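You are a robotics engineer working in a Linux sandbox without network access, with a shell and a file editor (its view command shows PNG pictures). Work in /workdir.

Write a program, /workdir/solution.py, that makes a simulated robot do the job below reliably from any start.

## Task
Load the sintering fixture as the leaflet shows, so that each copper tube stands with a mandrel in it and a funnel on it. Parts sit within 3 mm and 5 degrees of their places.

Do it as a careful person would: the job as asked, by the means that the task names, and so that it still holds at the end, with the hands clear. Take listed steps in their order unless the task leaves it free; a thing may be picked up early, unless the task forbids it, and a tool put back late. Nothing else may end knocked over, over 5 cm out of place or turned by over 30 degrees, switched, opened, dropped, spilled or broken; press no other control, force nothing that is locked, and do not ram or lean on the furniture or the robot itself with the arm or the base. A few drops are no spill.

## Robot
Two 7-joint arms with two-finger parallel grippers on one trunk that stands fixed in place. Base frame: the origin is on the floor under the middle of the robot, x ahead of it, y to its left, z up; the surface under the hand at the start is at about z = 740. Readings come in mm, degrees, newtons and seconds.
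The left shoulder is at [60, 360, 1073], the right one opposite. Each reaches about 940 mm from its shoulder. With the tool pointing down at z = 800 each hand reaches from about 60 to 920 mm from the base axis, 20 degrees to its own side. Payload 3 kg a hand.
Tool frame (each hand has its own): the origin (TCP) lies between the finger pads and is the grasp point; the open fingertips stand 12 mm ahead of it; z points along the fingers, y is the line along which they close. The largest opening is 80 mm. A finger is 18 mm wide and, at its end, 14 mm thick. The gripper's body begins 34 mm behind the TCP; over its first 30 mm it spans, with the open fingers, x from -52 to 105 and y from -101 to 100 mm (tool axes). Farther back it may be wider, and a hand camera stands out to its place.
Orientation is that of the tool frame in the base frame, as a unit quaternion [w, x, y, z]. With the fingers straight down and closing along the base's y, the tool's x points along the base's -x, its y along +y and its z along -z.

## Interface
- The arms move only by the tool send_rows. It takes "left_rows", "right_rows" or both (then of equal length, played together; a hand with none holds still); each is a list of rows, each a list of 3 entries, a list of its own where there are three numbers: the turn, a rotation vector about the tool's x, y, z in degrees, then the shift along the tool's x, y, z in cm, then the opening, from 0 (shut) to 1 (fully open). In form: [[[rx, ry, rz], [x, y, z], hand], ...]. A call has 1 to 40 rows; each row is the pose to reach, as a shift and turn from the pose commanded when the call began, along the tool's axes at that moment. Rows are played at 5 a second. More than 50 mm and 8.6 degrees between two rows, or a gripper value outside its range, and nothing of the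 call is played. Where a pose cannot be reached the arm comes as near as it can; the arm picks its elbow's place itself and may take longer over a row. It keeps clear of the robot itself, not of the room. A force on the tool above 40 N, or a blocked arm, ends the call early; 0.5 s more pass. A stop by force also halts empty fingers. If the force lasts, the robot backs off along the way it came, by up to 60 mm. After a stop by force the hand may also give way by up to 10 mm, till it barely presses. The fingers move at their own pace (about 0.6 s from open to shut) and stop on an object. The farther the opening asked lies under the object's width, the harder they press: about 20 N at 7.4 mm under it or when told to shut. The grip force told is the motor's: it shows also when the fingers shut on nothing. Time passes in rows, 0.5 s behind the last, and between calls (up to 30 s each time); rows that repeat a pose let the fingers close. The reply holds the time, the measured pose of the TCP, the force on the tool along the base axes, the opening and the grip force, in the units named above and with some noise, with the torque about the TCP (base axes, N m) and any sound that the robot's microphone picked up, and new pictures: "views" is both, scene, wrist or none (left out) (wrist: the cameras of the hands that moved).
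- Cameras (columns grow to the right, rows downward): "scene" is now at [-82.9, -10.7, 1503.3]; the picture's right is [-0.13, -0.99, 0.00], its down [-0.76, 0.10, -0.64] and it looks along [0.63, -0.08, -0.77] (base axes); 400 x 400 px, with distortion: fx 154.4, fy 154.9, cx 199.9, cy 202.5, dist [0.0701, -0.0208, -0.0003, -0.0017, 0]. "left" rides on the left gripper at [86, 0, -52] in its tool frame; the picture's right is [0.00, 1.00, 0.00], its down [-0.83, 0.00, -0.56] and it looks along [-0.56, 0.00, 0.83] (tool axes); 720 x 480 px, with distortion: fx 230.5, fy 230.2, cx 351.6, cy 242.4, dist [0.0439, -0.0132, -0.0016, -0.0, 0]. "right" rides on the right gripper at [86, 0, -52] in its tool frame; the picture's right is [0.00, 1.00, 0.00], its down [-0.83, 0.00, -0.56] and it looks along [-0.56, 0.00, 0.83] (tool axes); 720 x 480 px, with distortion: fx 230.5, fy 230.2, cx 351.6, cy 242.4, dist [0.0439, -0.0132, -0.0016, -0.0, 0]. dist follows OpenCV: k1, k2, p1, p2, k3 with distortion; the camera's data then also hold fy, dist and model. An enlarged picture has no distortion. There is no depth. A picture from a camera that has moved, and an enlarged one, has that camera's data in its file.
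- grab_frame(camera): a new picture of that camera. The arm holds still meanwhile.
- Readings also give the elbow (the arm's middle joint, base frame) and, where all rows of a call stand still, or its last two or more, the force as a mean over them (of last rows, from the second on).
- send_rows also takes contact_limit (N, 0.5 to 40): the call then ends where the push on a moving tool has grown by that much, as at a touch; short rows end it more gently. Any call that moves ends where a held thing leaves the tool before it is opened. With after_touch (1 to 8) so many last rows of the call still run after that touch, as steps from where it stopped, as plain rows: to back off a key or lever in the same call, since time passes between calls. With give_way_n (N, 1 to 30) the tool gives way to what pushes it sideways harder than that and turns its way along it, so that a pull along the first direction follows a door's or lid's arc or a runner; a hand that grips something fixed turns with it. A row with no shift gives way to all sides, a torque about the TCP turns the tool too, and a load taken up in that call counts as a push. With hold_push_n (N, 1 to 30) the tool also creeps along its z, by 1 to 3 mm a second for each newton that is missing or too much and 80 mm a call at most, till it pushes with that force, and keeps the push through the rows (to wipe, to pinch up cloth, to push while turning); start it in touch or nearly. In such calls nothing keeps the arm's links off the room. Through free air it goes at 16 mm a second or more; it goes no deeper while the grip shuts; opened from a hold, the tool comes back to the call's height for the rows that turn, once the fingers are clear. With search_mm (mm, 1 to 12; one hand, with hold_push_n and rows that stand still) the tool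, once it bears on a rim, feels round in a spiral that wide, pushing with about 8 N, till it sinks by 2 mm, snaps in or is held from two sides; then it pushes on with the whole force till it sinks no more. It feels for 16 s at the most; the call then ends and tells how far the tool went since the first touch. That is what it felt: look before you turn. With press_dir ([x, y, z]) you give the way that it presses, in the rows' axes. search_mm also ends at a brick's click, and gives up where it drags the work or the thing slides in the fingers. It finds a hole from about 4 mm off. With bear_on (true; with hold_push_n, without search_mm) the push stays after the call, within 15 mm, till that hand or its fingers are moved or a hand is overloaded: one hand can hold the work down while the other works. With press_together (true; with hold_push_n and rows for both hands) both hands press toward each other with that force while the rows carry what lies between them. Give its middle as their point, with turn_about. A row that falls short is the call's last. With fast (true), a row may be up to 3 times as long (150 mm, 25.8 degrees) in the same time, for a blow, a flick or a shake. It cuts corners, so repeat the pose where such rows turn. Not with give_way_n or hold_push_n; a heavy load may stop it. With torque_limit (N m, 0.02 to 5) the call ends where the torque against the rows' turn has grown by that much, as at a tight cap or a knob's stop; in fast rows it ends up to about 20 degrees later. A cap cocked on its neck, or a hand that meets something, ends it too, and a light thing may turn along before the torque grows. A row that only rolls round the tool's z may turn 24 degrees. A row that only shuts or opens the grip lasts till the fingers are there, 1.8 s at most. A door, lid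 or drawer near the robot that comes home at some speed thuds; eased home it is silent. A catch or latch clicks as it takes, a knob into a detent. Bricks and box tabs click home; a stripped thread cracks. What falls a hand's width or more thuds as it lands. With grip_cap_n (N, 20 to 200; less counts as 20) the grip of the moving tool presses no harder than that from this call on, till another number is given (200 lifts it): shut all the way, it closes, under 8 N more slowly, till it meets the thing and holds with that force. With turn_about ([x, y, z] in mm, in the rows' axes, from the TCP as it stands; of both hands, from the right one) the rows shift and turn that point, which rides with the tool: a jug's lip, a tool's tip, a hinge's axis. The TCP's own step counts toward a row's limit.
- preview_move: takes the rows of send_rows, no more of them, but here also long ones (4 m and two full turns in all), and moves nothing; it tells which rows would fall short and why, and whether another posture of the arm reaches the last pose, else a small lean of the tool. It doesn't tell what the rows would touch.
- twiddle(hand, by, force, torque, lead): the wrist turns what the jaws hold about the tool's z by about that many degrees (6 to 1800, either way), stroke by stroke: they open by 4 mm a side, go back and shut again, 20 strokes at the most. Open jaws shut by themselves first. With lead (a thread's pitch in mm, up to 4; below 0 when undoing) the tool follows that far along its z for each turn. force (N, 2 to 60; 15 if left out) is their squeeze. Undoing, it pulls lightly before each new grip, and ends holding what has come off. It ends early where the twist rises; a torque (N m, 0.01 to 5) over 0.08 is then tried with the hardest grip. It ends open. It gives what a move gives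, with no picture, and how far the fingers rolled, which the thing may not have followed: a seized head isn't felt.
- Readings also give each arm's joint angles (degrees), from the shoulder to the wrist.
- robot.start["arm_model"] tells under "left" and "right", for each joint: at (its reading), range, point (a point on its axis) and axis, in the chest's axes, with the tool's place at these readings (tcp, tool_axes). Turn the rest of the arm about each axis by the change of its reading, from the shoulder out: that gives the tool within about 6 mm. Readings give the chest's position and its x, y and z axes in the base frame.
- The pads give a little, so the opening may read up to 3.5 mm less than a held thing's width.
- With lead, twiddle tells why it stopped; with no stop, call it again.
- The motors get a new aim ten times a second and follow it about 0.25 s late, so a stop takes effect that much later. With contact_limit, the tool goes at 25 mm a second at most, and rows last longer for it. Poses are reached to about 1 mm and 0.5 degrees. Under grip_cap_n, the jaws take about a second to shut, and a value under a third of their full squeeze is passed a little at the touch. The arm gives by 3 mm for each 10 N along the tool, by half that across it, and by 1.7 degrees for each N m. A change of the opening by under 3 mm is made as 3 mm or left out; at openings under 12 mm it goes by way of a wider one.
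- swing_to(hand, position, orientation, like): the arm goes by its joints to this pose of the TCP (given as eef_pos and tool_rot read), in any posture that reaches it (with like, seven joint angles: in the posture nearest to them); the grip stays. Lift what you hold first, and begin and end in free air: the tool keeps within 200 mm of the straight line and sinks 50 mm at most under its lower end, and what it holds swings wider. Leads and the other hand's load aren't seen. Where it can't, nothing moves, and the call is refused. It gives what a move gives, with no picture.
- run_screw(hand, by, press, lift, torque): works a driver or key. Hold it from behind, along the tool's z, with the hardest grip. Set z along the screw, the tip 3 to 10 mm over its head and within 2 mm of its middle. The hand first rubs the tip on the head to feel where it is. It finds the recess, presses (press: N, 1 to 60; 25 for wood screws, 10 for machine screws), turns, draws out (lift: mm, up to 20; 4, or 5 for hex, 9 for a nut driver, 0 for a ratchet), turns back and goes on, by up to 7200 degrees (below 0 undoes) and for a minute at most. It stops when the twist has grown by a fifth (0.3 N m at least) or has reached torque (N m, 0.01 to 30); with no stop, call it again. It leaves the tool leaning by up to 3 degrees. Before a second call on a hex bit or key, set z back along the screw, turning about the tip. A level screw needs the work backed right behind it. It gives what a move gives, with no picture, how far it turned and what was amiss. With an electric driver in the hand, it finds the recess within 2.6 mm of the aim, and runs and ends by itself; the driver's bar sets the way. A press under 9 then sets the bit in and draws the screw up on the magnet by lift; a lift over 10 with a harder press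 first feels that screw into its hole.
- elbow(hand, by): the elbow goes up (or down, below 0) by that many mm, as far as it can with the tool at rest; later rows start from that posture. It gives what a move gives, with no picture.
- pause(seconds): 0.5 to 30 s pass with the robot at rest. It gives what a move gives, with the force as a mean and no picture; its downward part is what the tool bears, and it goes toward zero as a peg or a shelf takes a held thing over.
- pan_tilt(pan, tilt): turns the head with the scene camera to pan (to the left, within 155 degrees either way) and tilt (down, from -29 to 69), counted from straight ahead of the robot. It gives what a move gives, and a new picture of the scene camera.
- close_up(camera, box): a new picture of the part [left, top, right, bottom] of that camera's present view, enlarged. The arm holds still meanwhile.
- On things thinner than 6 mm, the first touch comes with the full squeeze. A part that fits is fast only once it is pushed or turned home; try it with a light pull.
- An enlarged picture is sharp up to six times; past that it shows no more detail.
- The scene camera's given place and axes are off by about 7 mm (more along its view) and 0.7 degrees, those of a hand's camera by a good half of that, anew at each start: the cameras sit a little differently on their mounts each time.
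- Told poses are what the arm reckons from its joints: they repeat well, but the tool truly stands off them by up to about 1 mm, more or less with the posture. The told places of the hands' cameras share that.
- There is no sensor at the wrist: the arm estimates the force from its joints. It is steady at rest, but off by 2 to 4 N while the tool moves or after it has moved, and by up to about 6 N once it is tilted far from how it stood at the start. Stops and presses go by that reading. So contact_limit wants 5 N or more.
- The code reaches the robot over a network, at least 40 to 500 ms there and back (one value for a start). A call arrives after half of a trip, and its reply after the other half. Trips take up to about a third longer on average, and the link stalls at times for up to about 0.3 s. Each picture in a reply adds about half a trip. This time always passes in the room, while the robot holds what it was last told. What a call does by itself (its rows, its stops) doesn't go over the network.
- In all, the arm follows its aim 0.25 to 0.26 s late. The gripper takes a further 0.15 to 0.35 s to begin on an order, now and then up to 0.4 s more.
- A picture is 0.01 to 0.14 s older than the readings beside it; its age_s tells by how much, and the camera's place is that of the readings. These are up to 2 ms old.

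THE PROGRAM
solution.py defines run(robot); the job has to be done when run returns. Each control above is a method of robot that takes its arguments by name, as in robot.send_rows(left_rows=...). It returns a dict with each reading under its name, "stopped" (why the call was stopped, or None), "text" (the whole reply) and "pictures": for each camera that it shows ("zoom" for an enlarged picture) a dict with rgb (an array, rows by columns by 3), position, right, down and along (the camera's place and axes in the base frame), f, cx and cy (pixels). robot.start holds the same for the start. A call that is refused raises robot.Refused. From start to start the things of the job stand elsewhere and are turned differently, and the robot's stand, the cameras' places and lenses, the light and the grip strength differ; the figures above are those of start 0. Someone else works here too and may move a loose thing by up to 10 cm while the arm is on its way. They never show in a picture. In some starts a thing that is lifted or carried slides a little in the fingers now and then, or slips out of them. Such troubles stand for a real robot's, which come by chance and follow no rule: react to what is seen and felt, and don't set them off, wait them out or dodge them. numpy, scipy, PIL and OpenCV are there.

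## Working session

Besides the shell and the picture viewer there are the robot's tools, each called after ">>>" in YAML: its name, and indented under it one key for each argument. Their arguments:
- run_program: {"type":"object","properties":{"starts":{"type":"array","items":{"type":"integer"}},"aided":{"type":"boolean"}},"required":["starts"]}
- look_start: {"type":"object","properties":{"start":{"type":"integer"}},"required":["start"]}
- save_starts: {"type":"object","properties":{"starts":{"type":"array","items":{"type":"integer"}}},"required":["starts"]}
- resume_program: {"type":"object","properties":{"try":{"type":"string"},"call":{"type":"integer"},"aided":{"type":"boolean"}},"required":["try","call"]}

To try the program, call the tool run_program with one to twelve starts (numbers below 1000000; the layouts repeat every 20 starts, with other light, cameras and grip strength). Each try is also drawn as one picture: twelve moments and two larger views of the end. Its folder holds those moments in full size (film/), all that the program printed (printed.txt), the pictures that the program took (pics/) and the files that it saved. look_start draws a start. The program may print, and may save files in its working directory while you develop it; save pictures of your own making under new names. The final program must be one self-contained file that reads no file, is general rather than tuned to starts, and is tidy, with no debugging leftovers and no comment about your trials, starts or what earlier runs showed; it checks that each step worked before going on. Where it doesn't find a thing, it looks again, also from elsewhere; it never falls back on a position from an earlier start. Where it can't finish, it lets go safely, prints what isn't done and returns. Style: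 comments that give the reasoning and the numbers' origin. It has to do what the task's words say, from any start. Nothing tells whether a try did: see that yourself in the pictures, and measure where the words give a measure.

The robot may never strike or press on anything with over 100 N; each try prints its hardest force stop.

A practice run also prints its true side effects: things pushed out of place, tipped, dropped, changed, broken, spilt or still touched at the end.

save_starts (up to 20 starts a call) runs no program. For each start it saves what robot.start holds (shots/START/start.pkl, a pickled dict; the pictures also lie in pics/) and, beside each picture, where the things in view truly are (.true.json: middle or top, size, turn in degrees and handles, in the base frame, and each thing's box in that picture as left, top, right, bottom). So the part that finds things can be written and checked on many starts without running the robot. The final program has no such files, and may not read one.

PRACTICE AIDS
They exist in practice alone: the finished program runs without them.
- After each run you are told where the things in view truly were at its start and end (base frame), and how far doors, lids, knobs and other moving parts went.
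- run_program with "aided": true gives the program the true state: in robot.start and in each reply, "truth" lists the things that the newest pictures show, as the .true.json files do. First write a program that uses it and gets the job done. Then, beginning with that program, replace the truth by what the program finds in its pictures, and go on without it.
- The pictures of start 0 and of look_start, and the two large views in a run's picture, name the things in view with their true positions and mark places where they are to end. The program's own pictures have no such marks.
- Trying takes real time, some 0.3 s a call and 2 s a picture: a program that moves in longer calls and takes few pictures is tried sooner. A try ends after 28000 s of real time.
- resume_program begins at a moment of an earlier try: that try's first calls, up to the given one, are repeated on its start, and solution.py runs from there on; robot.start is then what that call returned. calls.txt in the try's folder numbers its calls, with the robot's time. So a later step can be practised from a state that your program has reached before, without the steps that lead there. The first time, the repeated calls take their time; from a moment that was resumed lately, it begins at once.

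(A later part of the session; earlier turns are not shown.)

>>> resume_program:
  try: "048_start66"
  call: 100
  aided: true

```text
start 66: the program ran to its end; ended at 211 s after 20 calls; force stops 1, the hardest at 40 N; side effects: sin post0 broken; picture: runs/071_start66/film.png
truly, at the start (base frame, mm): ceramic post middle [463.0, 169.0, 792.0], turned -86.0 degrees; ceramic post middle [466.0, 125.0, 792.0], turned -86.0 degrees; guide bar middle [498.0, -24.0, 746.0], turned 36.0 degrees; swaged tube middle [728.0, 242.0, 801.0], turned -86.0 degrees; swaged tube middle [731.0, 198.0, 801.0], turned -86.0 degrees; swaged tube middle [734.0, 155.0, 801.0], turned -86.0 degrees; steel mandrel middle [703.0, -318.0, 813.0], turned -64.0 degrees; steel mandrel middle [722.0, -357.0, 813.0], turned -64.0 degrees; steel mandrel middle [742.0, -397.0, 813.0], turned -64.0 degrees; powder funnel middle [738.0, 40.0, 765.0], turned 111.0 degrees; powder funnel middle [507.0, -149.0, 765.0], turned -18.0 degrees; powder funnel middle [627.0, -315.0, 765.0], turned -177.0 degrees; tube stand middle [731.0, 198.0, 755.0], turned -86.0 degrees; post stand middle [465.0, 147.0, 755.0], turned -86.0 degrees; mandrel stand middle [722.0, -357.0, 755.0], turned -64.0 degrees
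truly, at the end (base frame, mm): ceramic post middle [12500.0, 8502.0, -59978.0], turned -117.0 degrees; ceramic post middle [660.0, 45.0, 791.0], turned -33.0 degrees; guide bar middle [713.0, -4.0, 758.0], turned 89.0 degrees; swaged tube middle [728.0, 242.0, 801.0], turned -86.0 degrees; swaged tube middle [731.0, 198.0, 801.0], turned -86.0 degrees; swaged tube middle [734.0, 155.0, 801.0], turned -86.0 degrees; steel mandrel middle [703.0, -318.0, 813.0], turned -64.0 degrees; powder funnel middle [743.0, 41.0, 765.0], turned 106.0 degrees; powder funnel middle [507.0, -149.0, 765.0], turned -18.0 degrees; powder funnel middle [627.0, -315.0, 765.0], turned -177.0 degrees; tube stand middle [731.0, 198.0, 755.0], turned -86.0 degrees; sintering leaflet middle [925.0, 52.0, 873.0], turned -77.0 degrees; post stand middle [464.0, 147.0, 755.0], turned -86.0 degrees; mandrel stand middle [722.0, -357.0, 755.0], turned -64.0 degrees
cycles 1 !(right hand): the force on the tool passed  heard: crash WRECK [([12500.0, 8502.0, -59978.0], 4), ([660.0, 45.0, 791.0], 0), ([713.0, -4.0, 758.0], 90)]
```

```bash
cd /workdir && ls && wc -l src/*.py && cat explib.py && cat exp32.py
```

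```text
an.py
base2.py
base_dev.py
build.sh
cal.pkl
core.py
dev.py
ds.py
ed.py
exp0.py
exp1.py
exp10.py
exp11.py
exp12.py
exp13.py
exp14.py
exp15.py
exp16.py
exp17.py
exp18.py
exp19.py
exp2.py
exp20.py
exp21.py
exp22.py
exp23.py
exp24.py
exp25.py
exp26.py
exp27.py
exp28.py
exp29.py
exp3.py
exp30.py
exp31.py
exp32.py
exp4.py
exp5.py
exp6.py
exp7.py
exp8.py
exp9.py
explib.py
fit0.py
fit1.py
fr.py
lay.py
lg.sh
o1.txt
o2.txt
off.py
pics
q.py
replay.py
runs
rv.py
sheet.py
shots
slides.py
slips.py
solution.py
src
src_v1
src_v2a
start0
t1.py
t10.py
t11.py
t12.py
t13.py
t14.py
t15.py
t16.py
t17.py
t18.py
t19.py
t2.py
t20.py
t21.py
t22.py
t23.py
t24.py
t25.py
t26.py
t27.py
t28.py
t29.py
t3.py
t4.py
t5.py
t6.py
t7.py
t8.py
t9.py
v.png
v2.png
x.pkl
  309 src/a_geometry.py
  310 src/b_vision.py
  127 src/c_survey.py
  178 src/d_arm.py
  221 src/e_plan.py
  649 src/f_job.py
   66 src/z_dev.py
 1860 total
import numpy as np
from scipy.spatial.transform import Rotation as Ro
Z=np.array([0,0,1.0])
class X:
    def __init__(s,robot,H=None):
        s.robot=robot; s.r=robot.start; s.H=H or ("left" if robot.start["left_finger_gap"]<45 else "right"); s.O="right" if s.H=="left" else "left"; s.out=[]; s.y=None
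    def pose(s):
        w,*q=s.r[s.H+"_tool_rot"]; return np.array(s.r[s.H+"_eef_pos"]),Ro.from_quat([*q,w])
    @property
    def f(s): return np.array(s.r[s.H+"_wrist_force"])
    @property
    def gap(s): return s.r[s.H+"_finger_gap"]
    def send(s,rows,**k):
        r=s.r=s.robot.send_rows(**{s.H+"_rows":rows},**k)
        if r["stopped"] and "as much as was asked" not in r["stopped"]: s.out.append("!"+r["stopped"][17:60])
        if "heard" in r["text"]: s.out.append([l for l in r["text"].split("\n") if "heard" in l][0])
        return r
    def go(s,ps,R,o,**k):
        p,Rn=s.pose(); return s.send([[(Rn.inv()*R).as_rotvec(degrees=True).tolist(),(Rn.inv().apply(np.array(q)-p)/10).tolist(),o/80] for q in ps],**k)
    def stay(s,o,n=2,**k): return s.send([[[0,0,0],[0,0,0],o/80]]*n,**k)
    def truth(s,level=True,cam=None):
        T=s.robot.grab_frame(camera=cam or s.O)["truth"]; T=T["things"] if isinstance(T,dict) else T
        P,B=[t for t in T if t["name"]=="ceramic post"],[t for t in T if t["name"]=="guide bar"]; s.T=P+B
        if len(P)<2 or not B or any(abs(t["centre"][2]-791)>1 for t in P) or (level and abs(B[0]["centre"][2]-819)>1) or np.linalg.norm(np.mean([t["centre"] for t in P],0)[:2]-B[0]["centre"][:2])>3.5:
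            s.out.append(f"WRECK {[(t['centre'],t['tilt']) for t in P+B]}"); raise StopIteration
        y=np.array([t["yaw"] for t in P]); spin=abs((y-(y if s.y is None else s.y)+180)%360-180).max(); s.y=y
        return f"s{spin:.0f}"
    def tilts(s): return "t"+"".join(str(int(t["tilt"])) for t in s.T)
def v(a,n=1): return ",".join(f"{x:.{n}f}" for x in a)
def settle(x,p,R,o,tol=0.25,n=6):
    for _ in range(n):
        if np.linalg.norm((x.pose()[0]-p)*[1,1,0.6])<tol: break
        x.go([p]*2,R,o)
def line(a,b,step):
    n=int(np.ceil(np.linalg.norm(b-a)/step)); return [a+(b-a)*k/n for k in range(1,n+1)]+[b]
def raw(x):
    T=x.robot.grab_frame(camera=x.O)["truth"]; T=T["things"] if isinstance(T,dict) else T
    return str([(t['centre'],t['yaw'],t['tilt']) for t in T if t["name"] in ("ceramic post","guide bar")])
def run(robot):
    x=X(robot); p0,R0=x.pose(); k=-1
    try:
        x.truth()
        # the first grip is the risky one, so it is changed on the table
        up=p0+35*Z; t=np.array([545,0,p0[2]-73.]); tu=np.array([545,0,up[2]])
        x.go(line(p0,up,8)+line(up,tu,20)+line(tu,t+8*Z,20),R0,0)
        x.go(line(t+8*Z,t-6*Z,2.5),R0,0,contact_limit=7); t1=x.pose()[0]; x.stay(50)
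        d=np.array([0,12.,0]); x.go([t1+d]*2,R0,50); settle(x,t1+d,R0,50); x.stay(0)
        x.go(line(t1+d,tu+d,15)+line(tu+d,up+d,20),R0,0); settle(x,up+d,R0,0)
        x.go(line(up+d,p0+d-6*Z,2.5),R0,0,contact_limit=7)
        for k in range(150):
            x.stay(50); s=x.truth()
            if int(s[1:])>4: x.out.append(f"{k}:{s}")
            g=p0+[-0.5,12 if k%2 else -12,-0.4]; x.go([g]*3,R0,50); x.stay(0); g=g-[0,0.5,0]
            x.go([g+3*Z,g+6*Z,g+6*Z],R0,0)
            x.go(line(g+6*Z,g-6*Z,2.5),R0,0,contact_limit=7)
    except StopIteration: pass
    print("cycles",k+1," ".join(x.out)[-400:])
```

```bash
cd /workdir && cat src/e_plan.py
```

```text
# ------------------------------------------------------------------ the kit and the room round it

class Kind:
    """One kind of part. It is gripped `hold` above its underside, where it is `width` wide.
    Its seats lie at `xs` along the base; going down, its underside meets the fixture at
    the height `entry` and comes to rest at `rest`. Some kinds wait in a stand, in holes
    44 mm apart whose floor is `floor` above the table."""

    def __init__(self, name, shape, colour, width, hold, xs, entry, rest, stand=None, floor=0):
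        self.name, self.shape, self.colour, self.width, self.hold = name, shape, colour, width, hold
        self.xs, self.entry, self.rest, self.stand = xs, entry, rest, stand
        self.holes = [Pose((44 * (k - (len(xs) - 1) / 2), 0, floor)) for k in range(len(xs))]
        self.opening = width + 14  # 7 mm of play for each finger
        self.rise = max(shape.height + 20, 75)  # the lift that takes it over its like

    def evidence(self, views, found, among):
        """How surely a fit shows a part of this kind: its support, less if the colour is wrong."""
        core = found.pose.out(self.shape.skin * [0.5, 0.5, 0.8] + 0.1 * self.shape.height * UP)
        tint = np.concatenate([view.shows(self.colour, core, among) for view in views])
        return found.support * min(1, 0.3 + tint.sum() / max(len(tint), 1))

    def stands_at(self, views, pose, among):
        return self.evidence(views, fit_seated(views, self.shape, pose, among), among)

    def guesses(self, plan, fallen):
        """Poses that a loose part of this kind might have; on its side or head only if it has fallen."""
        shape = self.shape
        if shape is BAR:
            return plan.rectangles(BAR.size, black, 4)
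        if shape is FUNNEL:
            poses = [upright(p) for p in plan.blobs((12, 24, 36, 48), blue, 6)]
            if fallen:
                poses += [shape.end_for_end(pose) for pose in poses]
                places = plan.blobs((8, 16, 24), blue, 6)
                poses += [shape.lying(p, pointing) for p in places for pointing in range(0, 360, 45)]
            return poses
        if not fallen:
            return []
        # From above, a rod's thickest stretch is a narrow rectangle.
        places = plan.rectangles((np.ptp(shape.thickest), 2 * shape.radius, shape.radius), self.colour, 6)
        return [shape.lying(pose.p, pose.yaw + flip) for pose in places for flip in (0, 180)]


# In the leaflet's order. Each part is held as high as the pads allow, so that the fingers
# stay above its neighbours; the bar so low that the fingertips just miss the table.
KIT = POSTS, BARS, TUBES, MANDRELS, FUNNELS = (
    Kind("post", POST, colourless, 18, 57, POST_X, 28, 10, SHORT_STAND, 12),
    Kind("guide bar", BAR, black, 36, 13.5, (0.0,), 91, 73),
    Kind("tube", TUBE, copper, 12, 97, TUBE_X, 85, 8, LONG_STAND, 6),
    Kind("mandrel", MANDREL, colourless, 7, 120, TUBE_X, 118, 16.5, LONG_STAND, 6),
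    Kind("funnel", FUNNEL, blue, 34, 46, TUBE_X, 151.5, 85))

# The hand above its fingers, as boxes in the tool frame, measured with the other hand's
# camera: the body in three steps, the box on one side, the camera on the other, the
# camera's stalk, and the wrist.
BODY = np.array([((-23, -94, -44), (23, 94, -34)), ((-23, -102, -60), (23, 102, -44)),
                 ((-33, -105, -150), (33, 105, -60)), ((-53, -20, -90), (-22, 20, -44)),
                 ((70, -20, -86), (108, 20, -44)), ((30, -12, -105), (80, 12, -56)),
                 ((-65, -65, -270), (65, 65, -110))], float)


class Hand:
    """A hand as a shape that stands in another camera's sight."""

    def __init__(self, gap):
        self.boxes = np.vstack([finger_boxes(gap + 1), BODY])

    def hides(self, eye, points):
        if length(eye - MOUNT.p) < 50:  # its own camera's views allow for it by themselves
            return np.zeros(len(points), bool)
        return np.any([pierced(box, eye, points) for box in self.boxes], axis=0)


class Thing:
    """Something in the room; its pose is None while it isn't known."""

    def __init__(self, shape, pose=None):
        self.shape, self.pose = shape, pose

    @property
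    def skin(self):
        return self.pose.out(self.shape.skin)


class Part(Thing):
    def __init__(self, kind, pose, hole=None, seat=None):
        super().__init__(kind.shape, pose)
        self.kind = kind
        self.hole = hole  # its pose in its stand, while it waits there
        self.seat = seat  # its place along the base, once it sits there
        self.grip = None  # its pose in the tool's frame, while it is held


def distance(boxes, points):
    """The least distance of the points from the boxes."""
    if not len(points):
        return np.inf
    outside = np.maximum(np.maximum(boxes[:, :1] - points, points - boxes[:, 1:]), 0)
    return float(np.sqrt((outside ** 2).sum(-1).min()))


def near(cloud, p, radius):
    return cloud[np.hypot(*(cloud[:, :2] - p[:2]).T) < radius]


def clearance(stance, gap, cloud):
    """How far the hand is from the cloud and the table. The fingertips may come right down
    to the table, whose height is known well; a touch stops them there."""
    fingers = finger_boxes(gap)
    down = -stance.R[2]
    tips, body = (stance.p[2] - TABLE - (boxes * down).max(1).sum(1).max() for boxes in (fingers, BODY))
    return min(distance(np.vstack([fingers, BODY]), stance.into(cloud)), body, np.inf if tips > -2 else 0)


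def effort(arm, stance, gap, cloud, rise):
    """The cost of working in a stance, and `rise` above it; infinite if it is out of
    reach or too tight. What has failed once is next tried from another side."""
    strain = max(arm.strain(stance), arm.strain(stance.moved(rise * UP)))
    if strain > 0.9:
        return np.inf
    room = clearance(stance, gap, cloud)
    if room < 1.5:
        return np.inf
    askance = abs(stance.heading - bearing(stance.p - arm.shoulder))
    failures = sum(length(s.p - stance.p) < 25 and abs(s.heading - stance.heading) < 25 for s in arm.failed)
    tight = 3 * max(1 - room / 16, 0) ** 2 + 2 * max(4 - room, 0)
    return 3 * max(strain + 0.3, 0) ** 2 + tight + abs(stance.pitch) / 24 + askance / 300 + failures


def squared(grip):
    """A part's pose in the tool once the pads have centred it and squared it up."""
    axis = unit(grip.R[:, 2] * [1, 0, 1])
    return Pose(grip.p * [1, 0, 1], np.column_stack([np.cross([0, 1, 0], axis), [0, 1, 0], axis]))


class Way:
    """A way to pick a part up, and what it costs."""

    def __init__(self, cost=np.inf, arm=None, part=None, stance=None, width=0.0, opening=0.0):
        self.cost, self.arm, self.part, self.stance = cost, arm, part, stance
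        self.width, self.opening = width, opening

    def __lt__(self, other):
        return self.cost < other.cost


def headings(shape, pose):
    """The headings at which the fingers close across a part."""
    pointing = course(shape, pose)
    return np.arange(0, 360, 15) if pointing is None else pointing + np.array([0, 180])


def holds(part):
    """Points of a part at which it may be gripped, as (cost, point, width, opening).

    Beside a tall neighbour the bar may be taken off its middle, or with wide fingers from
    aside: closing slides it over. A fallen rod may be taken anywhere on its thickest
    stretch, and a fallen funnel by its neck, so far from the rim that the fingers miss that."""
    kind, shape = part.kind, part.shape
    if kind is BARS:
        return [((along / 22) ** 2 + abs(aside) / 12, [along, aside, kind.hold], kind.width,
                 max(kind.opening, kind.width + 2 * abs(aside) + 8))
                for along, aside in grid([0, -18, 18, -32, 32], [0, -4, 4, -8, 8, -13, 13, -18, 18])]
    if part.pose.tilt < 20:
        heights = [kind.hold]
    elif kind is FUNNELS:
        heights = [kind.hold, 21] if lies(part.pose) else [15]
    else:
        heights = spaced(kind.hold, shape.thickest[0] + 10, 25)
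    return [((kind.hold - z) / 40, z * UP, 2 * shape.radius_at(z), kind.opening) for z in heights]


def grips(arm, part, pitch):
    """Ways to grip the part at this pitch. Leaning dips a corner of the 18 mm wide fingertip."""
    lowest = TABLE + 1.2 + 12 * np.cos(np.radians(pitch)) + 9 * abs(np.sin(np.radians(pitch)))
    for (cost, hold, *jaws), heading in itertools.product(holds(part), headings(part.shape, part.pose)):
        point = part.pose.out(hold)
        point[2] = max(point[2], lowest)
        yield Way(cost, arm, part, Stance(point, arm.unwrapped(heading, point), pitch), *jaws)


def placing_stance(part, grip, goal, heading):
    """The stance near that heading which brings the part, held so, to the goal. Near the
    table the hand can't lean far. A funnel on its head falls over from a lean of 35 degrees,
    so it may be let go up to 50 degrees short of lying."""
    held, wanted = (bearing(-axis[[2, 0]]) for axis in (grip.R[:, 2], goal.R[:, 2] @ Stance(goal.p, heading).R))
    stance = Stance(goal.p, heading, wrap(held - wanted))
    if part.kind is BARS:
        stance = Stance(goal.p, heading + wrap(goal.yaw - (stance @ grip).yaw, 180), stance.pitch)
    lean = np.clip(stance.pitch, -39, 24)
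    if lies(goal) and 0 < abs(stance.pitch - lean) < 50:
        stance, top = Stance(goal.p, heading, lean), part.shape.height * UP
        load = stance @ grip
        return stance.moved([*(goal.out(top) - load.out(top))[:2], TABLE - load.out(part.shape.skin)[:, 2].min()])
    return stance.moved(-stance.R @ grip.p)


def best_placing(arm, part, grip, goal, cloud, heading):
    """The cheapest way to set the part down, coming from that heading: (cost, stance).
    Leaning far from the camera's side would put the fingers before the camera's view of it."""
    stances = [placing_stance(part, grip, goal, arm.unwrapped(h, goal.p)) for h in headings(part.shape, goal)]
    cloud = near(cloud, goal.p, 300)
    return min(((effort(arm, s, part.kind.opening, cloud, part.kind.rise) + abs(s.heading - heading) / 400
                 if -40 < s.pitch < 70 else np.inf, s) for s in stances), key=lambda option: option[0])


def best_way(arms, part, goal, cloud):
    """The cheapest way to bring a part to a goal in one grip. A part that lies is stood up
    by leaning the hand one way to take it and the other way to set it down."""
    best, around = Way(), near(cloud, part.pose.p, 330)
    for pitch, arm in itertools.product((0, 12, -12, 24, -24, 36, -36, 48, -48), arms):
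        ways = [way for way in grips(arm, part, pitch) if way.cost + abs(pitch) / 24 < best.cost]
        for way in ways:
            way.cost += effort(arm, way.stance, way.opening, around, part.kind.rise)
        for way in sorted(ways)[:1 if course(part.shape, part.pose) is None else 3]:
            if way < best:
                grip = squared(way.stance.inverse() @ part.pose)
                way.cost += best_placing(arm, part, grip, goal, cloud, way.stance.heading)[0]
                best = min(best, way)
    return best
```

```bash
cd /workdir && sed -n 1,330p src/f_job.py
```

```text
# ------------------------------------------------------------------ the job

class Slipped(Exception):
    """The part has left the fingers."""


class Bench:
    """What is known of the table, and how to learn it from views."""

    # From the clamped base to just short of the table's near edge, of its ends, and of the
    # cartons at its back.
    FRONT, SIDES, BACK = 260, 615, 235

    def __init__(self):
        self.base, self.leaflet = Thing(BASE), Thing(LEAFLET)
        self.stands = {kind: Thing(kind.stand) for kind in (TUBES, MANDRELS, POSTS)}
        self.parts = []      # those that rest at known places
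        self.lost_at = None  # where something has just gone missing
        self.doubted = []    # places where a closer look found nothing

    def things(self, *without):
        return [t for t in (self.base, self.leaflet, *self.stands.values(), *self.parts) if t.pose and t not in without]

    def others(self, *without):
        return Group([(t.shape, t.pose) for t in self.things(*without)])

    def clouds(self, *without):
        """Surface points of each known thing."""
        clamps = [self.base.pose.out(CLAMP.skin + [x, 0, 0]) for x in (-128, 128)]
        return [t.skin for t in self.things(*without)] + clamps

    def cloud(self, *without):
        """All of them together. The cartons count as a wall."""
        wall = grid([self.base.pose.p[0] + self.BACK], spaced(-700, 700, 15), TABLE + spaced(0, 120, 15))
        return np.vstack([*self.clouds(*without), wall])

    def vacant(self, point, *without):
        """Whether a point is over the table and in no known thing."""
        dx, dy, _ = point - self.base.pose.p
        on_table = -self.FRONT < dx < self.BACK and abs(dy) < self.SIDES
        return on_table and not self.others(*without).hides(point + 3 * UP, point[None])[0]

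    def loose(self, kind):
        return [p for p in self.parts if p.kind is kind and p.seat is None]

    def waiting(self, kind):
        return [p for p in self.loose(kind) if p.hole]

    def seated(self):
        return [p for p in self.parts if p.seat is not None]

    def empty_seats(self, kind):
        return [x for x in kind.xs if not any(p.kind is kind and p.seat == x for p in self.parts)]

    def missing(self, kind):
        return len(self.empty_seats(kind)) - len(self.loose(kind))

    def seat_pose(self, kind, x, base=None):
        return (base or self.base.pose) @ Pose((x, 0, kind.rest))

    def fixture(self):
        return Group([(BASE, Pose())] + [(p.shape, Pose((p.seat, 0, p.kind.rest))) for p in self.seated()])

    def filled_stand(self, kind):
        return Group([(kind.stand, Pose())] + [(p.shape, p.hole) for p in self.waiting(kind)])

    def place_stand(self, kind, pose):
        self.stands[kind].pose = pose
        for part in self.waiting(kind):
            if pose:
                part.pose = pose @ part.hole
            else:
                self.forget(part)

    def forget(self, part):
        self.parts.remove(part)
        self.lost_at = middle(part.shape, part.pose)

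    def doubt(self, part):
        self.forget(part)
        self.doubted.append(self.lost_at)

    def free_spots(self, part, step):
        """Empty places on the table before the base; first the roomiest that is handy for both arms."""
        cloud = self.cloud(part)[::3, :2]
        shifts = grid(np.arange(45 - self.FRONT, -90, step), np.arange(-440, 440, step), [0])
        spots = [self.base.pose.moved(shift) for shift in shifts if self.base.pose.p[0] + shift[0] > 400]
        outline = grid([-1, -0.5, 0, 0.5, 1], [0], [0]) * (100 if part.kind is BARS else part.shape.height / 3)
        spaces = [np.linalg.norm(spot.out(outline)[:, None, :2] - cloud, axis=-1).min() for spot in spots]
        handy = [520, 0.4 * part.pose.p[1], TABLE]
        merits = [min(space, 115) - 0.08 * length(spot.p - handy) for spot, space in zip(spots, spaces)]
        return [spots[k] for k in np.argsort(merits)[::-1] if spaces[k] >= min(70, max(spaces))]

    # The limits below lie between the supports of true fits, 0.4 to 0.9 by how near the
    # view is, and the 0.1 to 0.25 that an outline gets from clutter by chance.

    def find_stand(self, kind, plan):
        """Finds a kind's stand and which of its holes are filled. Two stands look alike, so
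        it has to hold what is expected, but for one part that may have fallen."""
        stand, best = self.stands[kind], 0.45
        members = stand, *self.waiting(kind)
        among, expected = self.others(*members), self.missing(kind) + len(self.waiting(kind))
        guesses = [g for g in plan.rectangles(kind.stand.size, steel, 8) if self.vacant(g.p + 15 * UP, *members)]
        for guess in guesses[:5] + [stand.pose] * bool(stand.pose):
            views = best_views(plan.views, guess)
            found = fit_resting(views, kind.stand, guess, 8, 8, 5, among)
            around = Group(among.members + [(kind.stand, found.pose)])
            signs = np.array([kind.stands_at(views, found.pose @ hole, around) for hole in kind.holes])
            filled = list(itertools.compress(kind.holes, signs > 0.3))
            log("  stand?", kind.name, found.pose.p, found.support, signs * 100)  #DEV
            if found.support > 0.3 and len(filled) >= expected - 1 and found.support + signs.mean() > best:
                best, stand.pose = found.support + signs.mean(), found.pose
                self.parts = [p for p in self.parts if p not in self.waiting(kind)]
                self.parts += [Part(kind, found.pose @ hole, hole) for hole in filled]
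        log("stand", kind.name, best, stand.pose and stand.pose.p, len(self.waiting(kind)))  #DEV

    def find_loose(self, kind, plan, fallen):
        """Finds parts that are in no stand: in a seat, if one has fallen, or on the table."""
        for x in self.empty_seats(kind) if fallen else []:
            seat = self.seat_pose(kind, x)
            if self.missing(kind) > 0 and kind.stands_at(best_views(plan.views, seat), seat, self.others()) > 0.45:
                self.parts.append(Part(kind, seat, seat=x))
        if self.missing(kind) <= 0:
            return
        options, among = [], self.others()
        if fallen:  # a pale rod shows faintly, so all that is known is left out of the search
            x, y, _ = self.base.pose.p
            plan = Plan(plan.views, (x - self.FRONT, y - self.SIDES), (x + self.BACK, y + self.SIDES), self.clouds())
        for guess in [g for g in kind.guesses(plan, fallen) if self.vacant(middle(kind.shape, g))]:
            views = best_views(plan.views, guess)
            found = fit_resting(views, kind.shape, guess, 10, 8, 5 if kind is not FUNNELS else 25, among)
            doubts = sum(length(place - middle(kind.shape, found.pose)) < 25 for place in self.doubted)
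            options.append((kind.evidence(views, found, among) - 0.15 * doubts, found.pose))
            log("  loose?", kind.name, middle(kind.shape, found.pose), found.pose.tilt, course(kind.shape, found.pose), found.support, options[-1][0], tag=(views[0], found))  #DEV
        for evidence, pose in sorted(options, key=lambda option: -option[0]):
            sure = evidence > (0.45 if kind.colour is colourless else 0.25)
            if sure and self.missing(kind) > 0 and self.vacant(middle(kind.shape, pose)):
                self.parts.append(Part(kind, pose))
                log("found", kind.name, middle(kind.shape, pose), pose.tilt, evidence)  #DEV

    def find(self, views, fallen):
        """Looks in wide views for whatever isn't known."""
        plan = Plan(views)
        if not self.leaflet.pose:
            found = find_leaflet(views, self.base.pose)
            log("leaflet", found.pose.p, found.pose.yaw, found.support)  #DEV
            self.leaflet.pose = found.pose if found.support > 0.4 else None
        for kind in (TUBES, MANDRELS, POSTS, BARS, FUNNELS):
            if kind.stand and self.missing(kind) > 0:
                self.find_stand(kind, plan)
            if self.missing(kind) > 0:
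                self.find_loose(kind, plan, fallen)

    def complete(self):
        return bool(self.leaflet.pose) and all(self.missing(kind) <= 0 for kind in KIT)

    def unchanged(self, view):
        """Forgets the loose things that a wide view shows to be gone; tells if there are none."""

        def gone(shape, pose, *members):
            found = fit([view], shape, pose, (0,) * 6, (2, 2, 0.5, 0, 0, 1), among=self.others(*members))
            if found.seen > 0.6 and view.scale(pose.p) > 0.6: log("  still?", pose.p, found.seen, view.scale(pose.p), found.support)  #DEV
            return found.seen > 0.6 and view.scale(pose.p) > 0.6 and found.support < 0.25

        for kind, stand in self.stands.items():
            if self.waiting(kind) and gone(self.filled_stand(kind), stand.pose, stand, *self.waiting(kind)):
                self.place_stand(kind, None)
        for part in self.loose(BARS) + self.loose(FUNNELS):
            if gone(part.shape, part.pose, part):
                self.forget(part)
        return self.lost_at is None


class Job(Bench):
    TOUCH = 7.0   # over the 2 to 4 N by which a moving arm misjudges its force
    HIGH = 930.0  # here the fingertips pass 35 mm over the mandrels, the tallest parts

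    def __init__(self, robot):
        super().__init__()
        self.arms = [Arm(robot, "left"), Arm(robot, "right")]
        self.busy = None  # the arm that is over the table; the other is parked

    # ---- moving

    def park(self, arm):
        """The fingers open wide, out of the camera's sight."""
        if arm.stance is not arm.rest:
            with contextlib.suppress(FellShort):
                arm.go(arm.stance.level(max(arm.stance.p[2], 1040)), arm.ready)
            arm.opening = 80
            arm.swing(arm.rest)

    def use(self, arm):
        self.busy = arm
        self.park(self.other(arm))
        if arm.stance is arm.rest:
            arm.swing(arm.ready)

    def other(self, arm):
        return self.arms[arm is self.arms[0]]

    def room(self, arm, stances, cloud):
        """The least clearance of the hand and its load along a path; little if it is hard to reach."""
        least = np.inf
        for start, end in zip(stances, stances[1:]):
            angle = abs(end.heading - start.heading) + abs(end.pitch - start.pitch)
            for share in spaced(0, 1, 1 / (1 + length(end.p - start.p) / 20 + angle / 10)):
                stance = start.towards(end, share)
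                close, ease = near(cloud, stance.p, 260), max(5, 80 - 50 * arm.strain(stance))
                least = min(least, clearance(stance, max(arm.gap, arm.opening), close), ease)
                if arm.part:
                    skin, load = arm.part.shape.skin, stance @ arm.part.grip
                    box = np.array([[skin.min(0), skin.max(0)]])
                    for sag in (0, 15):  # a load can slide down in the fingers unnoticed
                        least = min(least, distance(box, load.into(close + sag * UP)))
        return least

    def travel(self, arm, goal, again=True):
        """Up, across and down; no higher than leaves 20 mm all round."""
        if arm.wound or not again:
            arm.swing(arm.ready)
        start, cloud, paths = arm.stance, self.cloud(), []
        lowest = max(start.p[2], goal.p[2])
        for z, detour in grid(np.arange(lowest, max(lowest + 1, 1110), 12), [0, 130]):
            path = [start.level(z), start.towards(goal, 0.5).level(z).moved([-detour, 0, 0]), goal.level(z)]
            if not detour or z > lowest + 70:
                paths.append((self.room(arm, path, cloud[cloud[:, 2] > z - 220]), path))
                if paths[-1][0] > 20:
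                    break
        path = max(paths, key=lambda option: option[0])[1]
        try:
            if not self.move(arm, *path, goal, pace=35 if arm.part else 45):
                raise GiveUp("something unseen is in the hand's way")
        except FellShort:
            if not again:
                raise
            self.travel(arm, goal, again=False)

    def move(self, arm, *stances, **how):
        arrived = arm.go(*stances, **how)
        if arm.part and not arm.holds():
            raise Slipped
        return arrived

    def look_over(self, point, height, swing, box=None):
        """A view down on a place, or from as near it as a hand can come."""
        cloud, options = near(self.cloud(), point, 600), []
        for arm, back, up in itertools.product(self.arms, (0, 60, 120, 200, 300), (0, 60)):
            reach = unit((point - arm.shoulder) * [1, 1, 0])
            stance = Stance([*(point - back * reach)[:2], height + up], bearing(reach) + swing)
            cost = effort(arm, stance, 80, cloud, 0) + (back + up) / 100 + (arm is not self.busy)
            options.append((cost, arm, stance))
        cost, arm, stance = min(options, key=lambda option: option[0])
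        if cost < np.inf:
            self.use(arm)
            self.travel(arm, stance)
        return self.busy.look(box, most=3)

    # ---- finding things

    def find_base(self):
        """Finds the base in a wide view of each hand, and calibrates both cameras on it."""
        for x, y, z in ((470, 230, 1090), (400, 190, 1110), (500, 280, 1060)):
            for arm in self.arms:
                arm.go(arm.stance.level(max(z, arm.stance.p[2])), Stance([x, y * arm.side - 25, z], 0))
            views = [arm.look() for arm in self.arms]
            for view in views:
                view.arm.table_tone = table_tone(view)
            guesses = [pose for view in views for pose in Plan([view]).rectangles(BASE.size, black, 5)]
            fits = [[fit_resting([view], BASE, pose, 15, 15, 4) for view in views] for pose in guesses]
            found = max(max(fits, key=lambda pair: sum(f.support for f in pair)), key=lambda f: f.support)
            log("base", found.pose.p, found.support, sorted(round(sum(f.support for f in p), 2) for p in fits)[::-1][:5])  #DEV
            if found.support < 0.5:
                continue
            poses = [self.calibrate(arm, found.pose, views) for arm in self.arms]
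            if all(poses):
                # Each arm is off by a mm or so in its own way; both are brought to one base.
                centre = np.mean([pose.p for pose in poses], axis=0)
                yaw = 90 + np.mean([wrap(pose.yaw - 90, 180) for pose in poses])
                self.base.pose = upright([*centre[:2], TABLE], yaw)
                for arm, pose in zip(self.arms, poses):
                    arm.bias = self.base.pose.p - pose.p
                    arm.shift_world(arm.bias)
                    log("cal", arm.name, (MOUNT.inverse() @ arm.mount).p, arm.bias, self.base.pose.p, self.base.pose.yaw)  #DEV
                return views
        raise GiveUp("the fixture's base wasn't found")

    def calibrate(self, arm, base, wide):
        """Views the base under six turns of the tool, from above all parts and well short
        of the leaflet. Some wide views are added to `wide` on the way."""
        corners = base.out(grid([-130, 130], [-45, 45], [0, 30]))
        self.use(arm)
        reach = (base.p - arm.shoulder) * [1, 1, 0]
        point = base.p - unit(reach) * max(100, length(reach) - 640)
        views = []
        for yaw, pitch, z in ((15, 0, 1070), (0, 20, 960), (55, 0, 960), (0, -22, 960), (-75, 0, 960), (-20, 0, 1030)):
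            arm.go(Stance([*point[:2], z], bearing(reach) + yaw * arm.side, pitch))
            views.append(arm.look(corners))
            if yaw not in (0, 15):
                wide.append(arm.look())
        arm.go(Stance([480, 330 * arm.side - 25, 1090], 0))
        wide.append(arm.look())
        return calibrate(arm, views, base)

    def survey(self, fallen=True):
        """Searches for what is missing: close round the place where it was lost, then more
        widely, then over the whole table from above the leaflet's height."""
        rounds = [(grid([470, 700], [-380, -20, 340], [TABLE]), 1060),
                  (grid([420, 620], [-450, -200, 120, 350], [TABLE]), 1060)]
        if self.lost_at is not None:
            short = self.lost_at - [70, 0, 0]  # the camera looks ahead of the hand
            rounds = [(short + 70 * circle(3), self.HIGH), (short + 190 * circle(4), self.HIGH + 60)] + rounds
        self.lost_at = None
        for places, height in rounds:
            if not self.complete():
                places = sorted(places, key=lambda place: place[1])
                self.find([self.look_over(place, height, 25 * (k % 3 - 1)) for k, place in enumerate(places)], fallen)

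    # ---- picking

    def sight(self, arm, part, wide):
        """Measures a part from just above it; forgets its place if it isn't there. Of a part
        that lies, the near view may miss an end, so a wide view from higher up counts too."""
        kind = part.kind
        if part.hole:
            members = self.stands[kind], *self.waiting(kind)
            view = arm.look(np.vstack([thing.skin for thing in members]))
            found = fit_resting([view], self.filled_stand(kind), members[0].pose, 12, 12, 5, self.others(*members))
            log("  stand", found.pose.p - members[0].pose.p, found.support, tag=(view, found))  #DEV
```

```bash
cd /workdir && sed -n 330,650p src/f_job.py
```

```text
            log("  stand", found.pose.p - members[0].pose.p, found.support, tag=(view, found))  #DEV
            self.place_stand(kind, found.pose if found.support > 0.4 else None)
            if part in self.parts:  # in its hole it may lean a little
                among, spread = self.others(part), (0.4, 0.4, 0.3, 1, 1, 0)
                found = fit([view], part.shape, part.pose, (0, 0, 0, 1.5, 1.5, 0), spread, among=among)
                log("  sight", found.pose.out(kind.hold * UP) - part.pose.out(kind.hold * UP), kind.evidence([view], found, self.others(part)), tag=(view, found))  #DEV
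                part.pose = found.pose
                if kind.evidence([view], found, among) < 0.3:
                    self.forget(part)
        else:
            views, among = [arm.look(part.skin, most=2.5)] + [wide] * lies(part.pose), self.others(part)
            found = fit_resting(views, part.shape, part.pose, 15, 15, 6, among)
            if kind in (POSTS, TUBES, FUNNELS):  # which end is which shows best from near
                other = fit_resting(views, part.shape, part.shape.end_for_end(part.pose), 15, 15, 6, among)
                found = other if other.merit > found.merit + 0.015 else found
            log("  sight", found.pose.p - part.pose.p, found.pose.tilt, found.support, kind.evidence(views, found, among), tag=(views[0], Fit(found.pose, found.traces[:1])))  #DEV
            if kind.evidence(views, found, among) > 0.4:
                part.pose = found.pose
            else:
                self.doubt(part)
        return part in self.parts

    def steady(self, arm, part):
        """Measures the part between the open fingers. From here only its width tells how
        far off a rod in its hole is, and badly; that is kept from the look from above."""
        view, among = arm.look(part.skin), self.others(part)
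        if part.hole:
            found = fit([view], part.shape, part.pose, (0, 3, 1.5, 0, 0, 0), (0.3, 2, 1, 1, 0, 0),
                        upright(part.pose.p, arm.stance.heading), among)
        else:
            found = fit_resting([view], part.shape, part.pose, 4, 4, 2, among)
        log("  steady", found.pose.p - part.pose.p, found.pose.tilt, found.support, tag=(view, found))  #DEV
        if found.support > 0.35:
            part.pose = found.pose
        return found.support > 0.35

    def pick(self, way):
        """Takes hold of the part and draws it up; tells whether it has it."""
        arm, part, planned = way.arm, way.part, way.part.pose

        def stance():
            """The planned stance, carried along with what the looks have found since."""
            pointing = course(part.shape, planned)
            swing = 0 if pointing is None else wrap(course(part.shape, part.pose) - pointing)
            held_at = [pose.out(part.kind.hold * UP) for pose in (planned, part.pose)]
            shift = held_at[1] + turn([0, 0, swing]) @ (way.stance.p - held_at[0]) - way.stance.p
            shift[2] *= way.stance.p[2] > TABLE + 20  # down there the table sets the height
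            return Stance(way.stance.p + shift, way.stance.heading + swing, way.stance.pitch)

        log("pick", part.kind.name, arm.name, way.cost, way.stance.p, way.stance.heading, way.stance.pitch, way.opening)  #DEV
        self.use(arm)
        arm.opening = way.opening
        above = part.skin[:, 2].max() + 45
        self.travel(arm, way.stance.level(max(above, self.HIGH)))
        wide = arm.look()
        if not self.unchanged(wide):
            return False
        arm.go(way.stance.level(above))
        if not self.sight(arm, part, wide) or stance().apart(way.stance) > 8:
            return False  # not where the plan had it: plan again
        arm.go(stance().level(above - 25))
        if any(arm.go(stance(), pace=4, touch=self.TOUCH) for _ in range(2)) and self.steady(arm, part):
            if length(stance().p - arm.tool.p) > 1.5:
                arm.go(stance(), pace=2.5, touch=self.TOUCH)
            off = inject_grip(arm, part)  #DEV
            arm.grip(0)
            arm.part, part.grip = part, squared(arm.tool.inverse() @ part.pose)
            part.grip = off(part.grip)  #DEV
            log("  grip", arm.gap, part.grip.p, arm.force)  #DEV
            if -3.6 < arm.gap - way.width < 2:  # the pads give, so the gap reads up to 3.5 mm less
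                self.parts.remove(part)
                self.move(arm, arm.stance.moved(45 * UP), pace=12)  # slowly out of the 24 mm deep hole
                return True
        arm.failed.append(way.stance)
        self.release(arm, way.opening, above)
        return False

    def release(self, arm, opening, height):
        arm.part = None
        arm.grip(opening)
        with contextlib.suppress(FellShort):  # the next travel gets the arm out of that
            arm.go(arm.stance.level(max(height, arm.stance.p[2])), pace=20)

    # ---- placing

    def sight_base(self, own, side, among):
        """The base's pose as the working arm sees it from here, or None; and the other
        hand's view, shifted by the mm or two that it needs to agree."""
        seen = fit(own, self.fixture(), self.base.pose, (0,) * 6, (1, 1, 0.3, 0, 0, 0.15), among=among)
        afar = fit([side], self.fixture(), seen.pose, (0, 5, 5, 0, 0, 0), (0.5, 3, 3, 0, 0, 0),
                   side.camera @ Pose(R=turn([0, -90, 0])), among)
        log("  seat", seen.pose.p - self.base.pose.p, seen.support, afar.pose.p - seen.pose.p, afar.support, tag=(own[-1], seen))  #DEV
        if afar.support > 0.3:
            side = side.as_from(side.told.moved(seen.pose.p - afar.pose.p))
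        return seen.pose if seen.support > 0.3 else None, side

    def sight_seat(self, views, kind, x, base, among):
        """A mandrel or a funnel has to meet the top of its tube, which has a mm of play."""
        seat = self.seat_pose(kind, x, base)
        if kind in (MANDRELS, FUNNELS):
            tube = self.seat_pose(TUBES, x, base)
            others = self.others(*(p for p in self.seated() if p.kind is TUBES and p.seat == x))
            others.members += among.members
            found = fit(views, TUBE, tube, (0,) * 6, (0.2, 0.2, 0.2, 0.5, 0.5, 0), among=others)
            lean = found.pose.out(TUBE.height * UP) - tube.out(TUBE.height * UP)
            log("  tube top", lean, found.support, tag=(views[1], found))  #DEV
            if found.support > 0.4:
                seat = seat.moved(0.7 * lean * [1, 1, 0])
        return seat

    def lower(self, arm, stance, drop):
        """Lowers the load till it touches, and tells how far short of the stance that was.
        The arm stops a quarter of a second late, so it creeps. A stop anywhere but on the
        rim, `drop` above, may be a chamfer or the arm's own error: then it goes on once more."""
        self.move(arm, stance.moved((drop + 36) * UP), stance.moved((drop + 7) * UP))
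        short = np.inf
        for _ in range(3):
            self.move(arm, stance.moved(-7 * UP), pace=2.5, touch=self.TOUCH)
            before, short = short, arm.tool.p[2] - stance.p[2]
            log("  down", short, arm.tool.p - stance.p, arm.force)  #DEV
            if short < 2.5 or abs(short - drop) < 2 or before - short < 1.5:
                break
        return short

    def put(self, arm, goal, x, swing):
        """Brings the load to rest in its seat at `x`, or else on the table; tells whether
        it is there. `swing` is how far it may have turned in the fingers."""
        part, kind = arm.part, arm.part.kind
        drop = 0 if x is None else kind.entry - kind.rest
        cost, stance = best_placing(arm, part, part.grip, goal, self.cloud(), arm.stance.heading)
        log(" put", x, cost, stance.heading, stance.pitch)  #DEV
        if cost == np.inf:
            return False
        # Two looks, both higher than a load can slide. The bar hides the fixture from the
        # camera, so that is looked at from beside it.
        hover, own = stance.moved([-65 if kind is BARS and drop else 0, 0, drop]), []
        for height in (61, 36):
            self.travel(arm, hover.moved(height * UP))
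            load = (arm.tool @ part.grip).out(part.shape.skin)
            box = np.vstack([load, load - 25 * UP, goal.out(grid([-55, 55], [-35, 35], [drop]))])
            own.append(arm.look(box))
        side = self.other(arm).look(box)
        hand = (Hand(arm.gap), own[-1].tool)
        carried = Group([hand] + [(part.shape, view.tool @ part.grip) for view in own])
        base, side = self.sight_base(own, side, carried)
        grip, found = fit_held(own, side, part.shape, part.grip, swing, Group([hand]))
        if found.support > 0.4 and (base or x is None):
            part.grip = grip
            if x is not None:
                goal = self.sight_seat([*own, side], kind, x, base, carried)
            stance = placing_stance(part, grip, goal, stance.heading)
            # Under 8 mm short it is well into its hole, and slides the rest by itself.
            if -5 < self.lower(arm, stance, drop) < 8:
                return True
            self.move(arm, stance.at(arm.stance.p).level(stance.p[2] + drop + 30), pace=8)
        arm.failed.append(stance)
        return False

    def check(self, part):
        """Looks whether a part sits in its seat, if in doubt from more sides. One that is
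        stuck too high counts as loose again; one that isn't there as lost."""
        views, among = [], self.others(part)
        for swing in (None, -35, 35):
            views.append(self.busy.look(part.skin, most=3) if swing is None
                         else self.look_over(part.pose.p - [50, 0, 0], self.HIGH, swing, part.skin))
            found = fit(views, part.shape, part.pose, (2, 2, 12, 0, 0, 0), (1, 1, 6, 0.8, 0.8, 0.5), among=among)
            there = part.kind.evidence(views, found, among) > 0.4
            log("  check", found.pose.p - part.pose.p, found.pose.tilt, found.support, part.kind.evidence(views, found, among), tag=(views[-1], found))  #DEV
            off = length(middle(part.shape, found.pose) - middle(part.shape, part.pose))
            if there and off < 3 and found.pose.tilt < 5:  # the task's own limits
                return
        part.seat = None
        if there:
            part.pose = found.pose
        else:
            self.forget(part)

    # ---- the steps

    def carry(self, way, goal, x=None):
        """One go at bringing a part to its seat at `x`, or to a place on the table. If it
        won't go in, it is put back where it came from, to be gripped afresh."""
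        arm, part, kind = way.arm, way.part, way.part.kind
        try:
            if not self.pick(way):
                return
            inject_drop(self, arm, part, goal)  #DEV
            if any(self.put(arm, goal, x, swing) for swing in (8, 20, 35, 35)):
                part = Part(kind, goal, seat=x)
            else:
                back = placing_stance(part, part.grip, part.pose, way.stance.heading)
                self.travel(arm, back.moved(55 * UP))
                self.lower(arm, back, 25)
        except Slipped:
            place = (arm.tool @ part.grip).p
            log("SLIPPED", arm.tool.p, arm.tool.p - way.stance.p, arm.gap, [l for l in arm.said.split("\n") if "sound" in l or "heard" in l or "thud" in l])  #DEV
            if x is None or length((place - goal.p)[:2]) > 5:
                self.release(arm, kind.opening, self.HIGH)
                self.lost_at = place
                return
            part = Part(kind, goal, seat=x)
        self.parts.append(part)
        self.release(arm, kind.opening, part.skin[:, 2].max() + 40)
        if part.seat is not None:
            self.check(part)

    def shifting(self, part):
        """The cheapest (way, goal) that brings a part to a free spot, standing if it can stand
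        there. Else it is laid where, and pointing so, that a hand can then stand it up."""
        kind, cloud, fallen = part.kind, self.cloud(part), part.pose.tilt > 20
        spots = self.free_spots(part, 55 if fallen else 20)
        options = [(best_way(self.arms, part, spot, cloud), spot) for spot in spots[:8 if fallen else 1]]
        best = min(options, key=lambda option: option[0])
        if not fallen or (best[0].part and kind is FUNNELS):
            return best
        laid = [Part(kind, part.shape.lying(spot.p, pointing)) for spot in spots for pointing in range(0, 360, 45)]
        ends = spots[:4] if kind is FUNNELS else [self.seat_pose(kind, x) for x in self.empty_seats(kind)]
        options = [(np.inf, Way(), None)]
        for arm in self.arms:
            ways = [next(grips(arm, there, -42)) for there in laid]
            ways.sort(key=lambda w: effort(arm, w.stance, w.opening, near(cloud, w.stance.p, 330), kind.rise))
            for there in (way.part for way in ways[:5]):
                way = best_way(self.arms, part, there.pose, cloud)
                then = min(20, *(best_way([arm], there, end, cloud).cost for end in ends))  # at worst it is laid anew
                options.append((way.cost + then, way, there.pose))
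        return min(options, key=lambda option: option[0])[1:]

    def shift(self, part, limit=np.inf):
        """Moves a part that is hard to get at, if that costs less than the limit."""
        way, goal = self.shifting(part)
        log("shift", part.kind.name, way.cost, limit, goal and goal.p, goal and goal.tilt)  #DEV
        if way.cost < limit:
            self.carry(way, goal)
        return way.cost < limit

    def clear_the_way(self, kind):
        """The bar or a funnel may stand so near the base that the hand couldn't get at it
        once the fixture has grown. Such a part is moved first."""
        seat = self.seat_pose(kind, 0)
        grown = [self.seat_pose(k, x).out(k.shape.skin) for k in KIT[:KIT.index(kind)] for x in k.xs]
        for _ in range(len(kind.xs) + 3):
            if self.lost_at is not None:
                self.survey()
            close = [part for part in self.loose(kind) if length(part.pose.p - self.base.pose.p) < 230]
            later = [best_way(self.arms, p, seat, np.vstack([self.cloud(p), *grown])).cost for p in close]
            if not any(cost > 3 and self.shift(part, cost - 1) for part, cost in zip(close, later)):
                return

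    def install(self, kind):
        """Fills the seats of one kind, the most awkward seat first, each with the handiest
        part, or with the part that is stuck in it. A fallen part needs a leaning hand and so
        the most room: it comes before the others, and gets the easiest seat."""
        for _ in range(len(kind.xs) + 12):
            if not self.empty_seats(kind):
                return
            if self.lost_at is not None or not self.loose(kind):
                self.survey()
            if self.empty_seats(kind) and not self.loose(kind):
                raise GiveUp(f"no further {kind.name} is to be found in reach")
            fallen, ways = [p for p in self.loose(kind) if p.pose.tilt > 20], []
            for x in self.empty_seats(kind):
                seat = self.seat_pose(kind, x)
                stuck = [p for p in self.loose(kind) if length((p.pose.p - seat.p)[:2]) < 8]
                way = min(best_way(self.arms, p, seat, self.cloud(p)) for p in stuck or fallen or self.loose(kind))
                ways += [(way, seat, x)] * bool(way.part)
            if ways:
                self.carry(*(min if fallen else max)(ways, key=lambda option: option[0]))
            elif not any(self.shift(p) for p in fallen or self.loose(kind) if not p.hole):
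                # What no hand can get at may have been misread, so it is searched for afresh.
                for part in fallen or self.loose(kind):
                    self.doubt(part)
        if self.empty_seats(kind):
            raise GiveUp(f"a {kind.name} won't go into its place")

    def inspect(self):
        """A last look at the funnels. They ride on everything else, so they would show it
        if anything had been knocked since it was checked."""
        funnels = [part for part in self.seated() if part.kind is FUNNELS]
        self.busy.opening = 80
        box = np.vstack([part.skin for part in funnels])
        view = self.look_over(self.base.pose.p - [110, 0, 0], self.HIGH + 20, 0, box)
        for part in funnels:
            log("  last", FUNNELS.stands_at([view], part.pose, self.others(part)))  #DEV
            if FUNNELS.stands_at([view], part.pose, self.others(part)) < 0.4:
                self.check(part)

    def work(self):
        self.find(self.find_base(), fallen=False)
        self.survey(fallen=False)
        if not all(thing.pose for thing in (self.leaflet, *self.stands.values())):
            raise GiveUp("the leaflet or a stand wasn't found, so the hands can't go down safely")
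        for kind in (BARS, FUNNELS):
            self.clear_the_way(kind)
        for kind in KIT:
            self.install(kind)
        self.inspect()
        self.install(FUNNELS)

    def withdraw(self, arm):
        """Sets down what the hand still holds, on whatever is under it, and parks it."""
        if arm.part:
            with contextlib.suppress(FellShort):
                arm.go(arm.stance.level(TABLE + 15), pace=4, touch=self.TOUCH)
            self.release(arm, arm.part.kind.opening, self.HIGH)
        self.park(arm)


def run(robot):
    job = Job(robot)
    try:
        job.work()
        print("The fixture is loaded.")
    except (GiveUp, robot.Refused) as reason:
        undone = [f"{len(job.empty_seats(kind))} x {kind.name}" for kind in KIT if job.empty_seats(kind)]
        print(f"Not finished: {reason}. Not put in: {', '.join(undone) or 'nothing'}.")
    for arm in job.arms:
        try:
            job.withdraw(arm)
        except (GiveUp, robot.Refused) as reason:
            print(f"The {arm.name} arm isn't parked: {reason}.")
```

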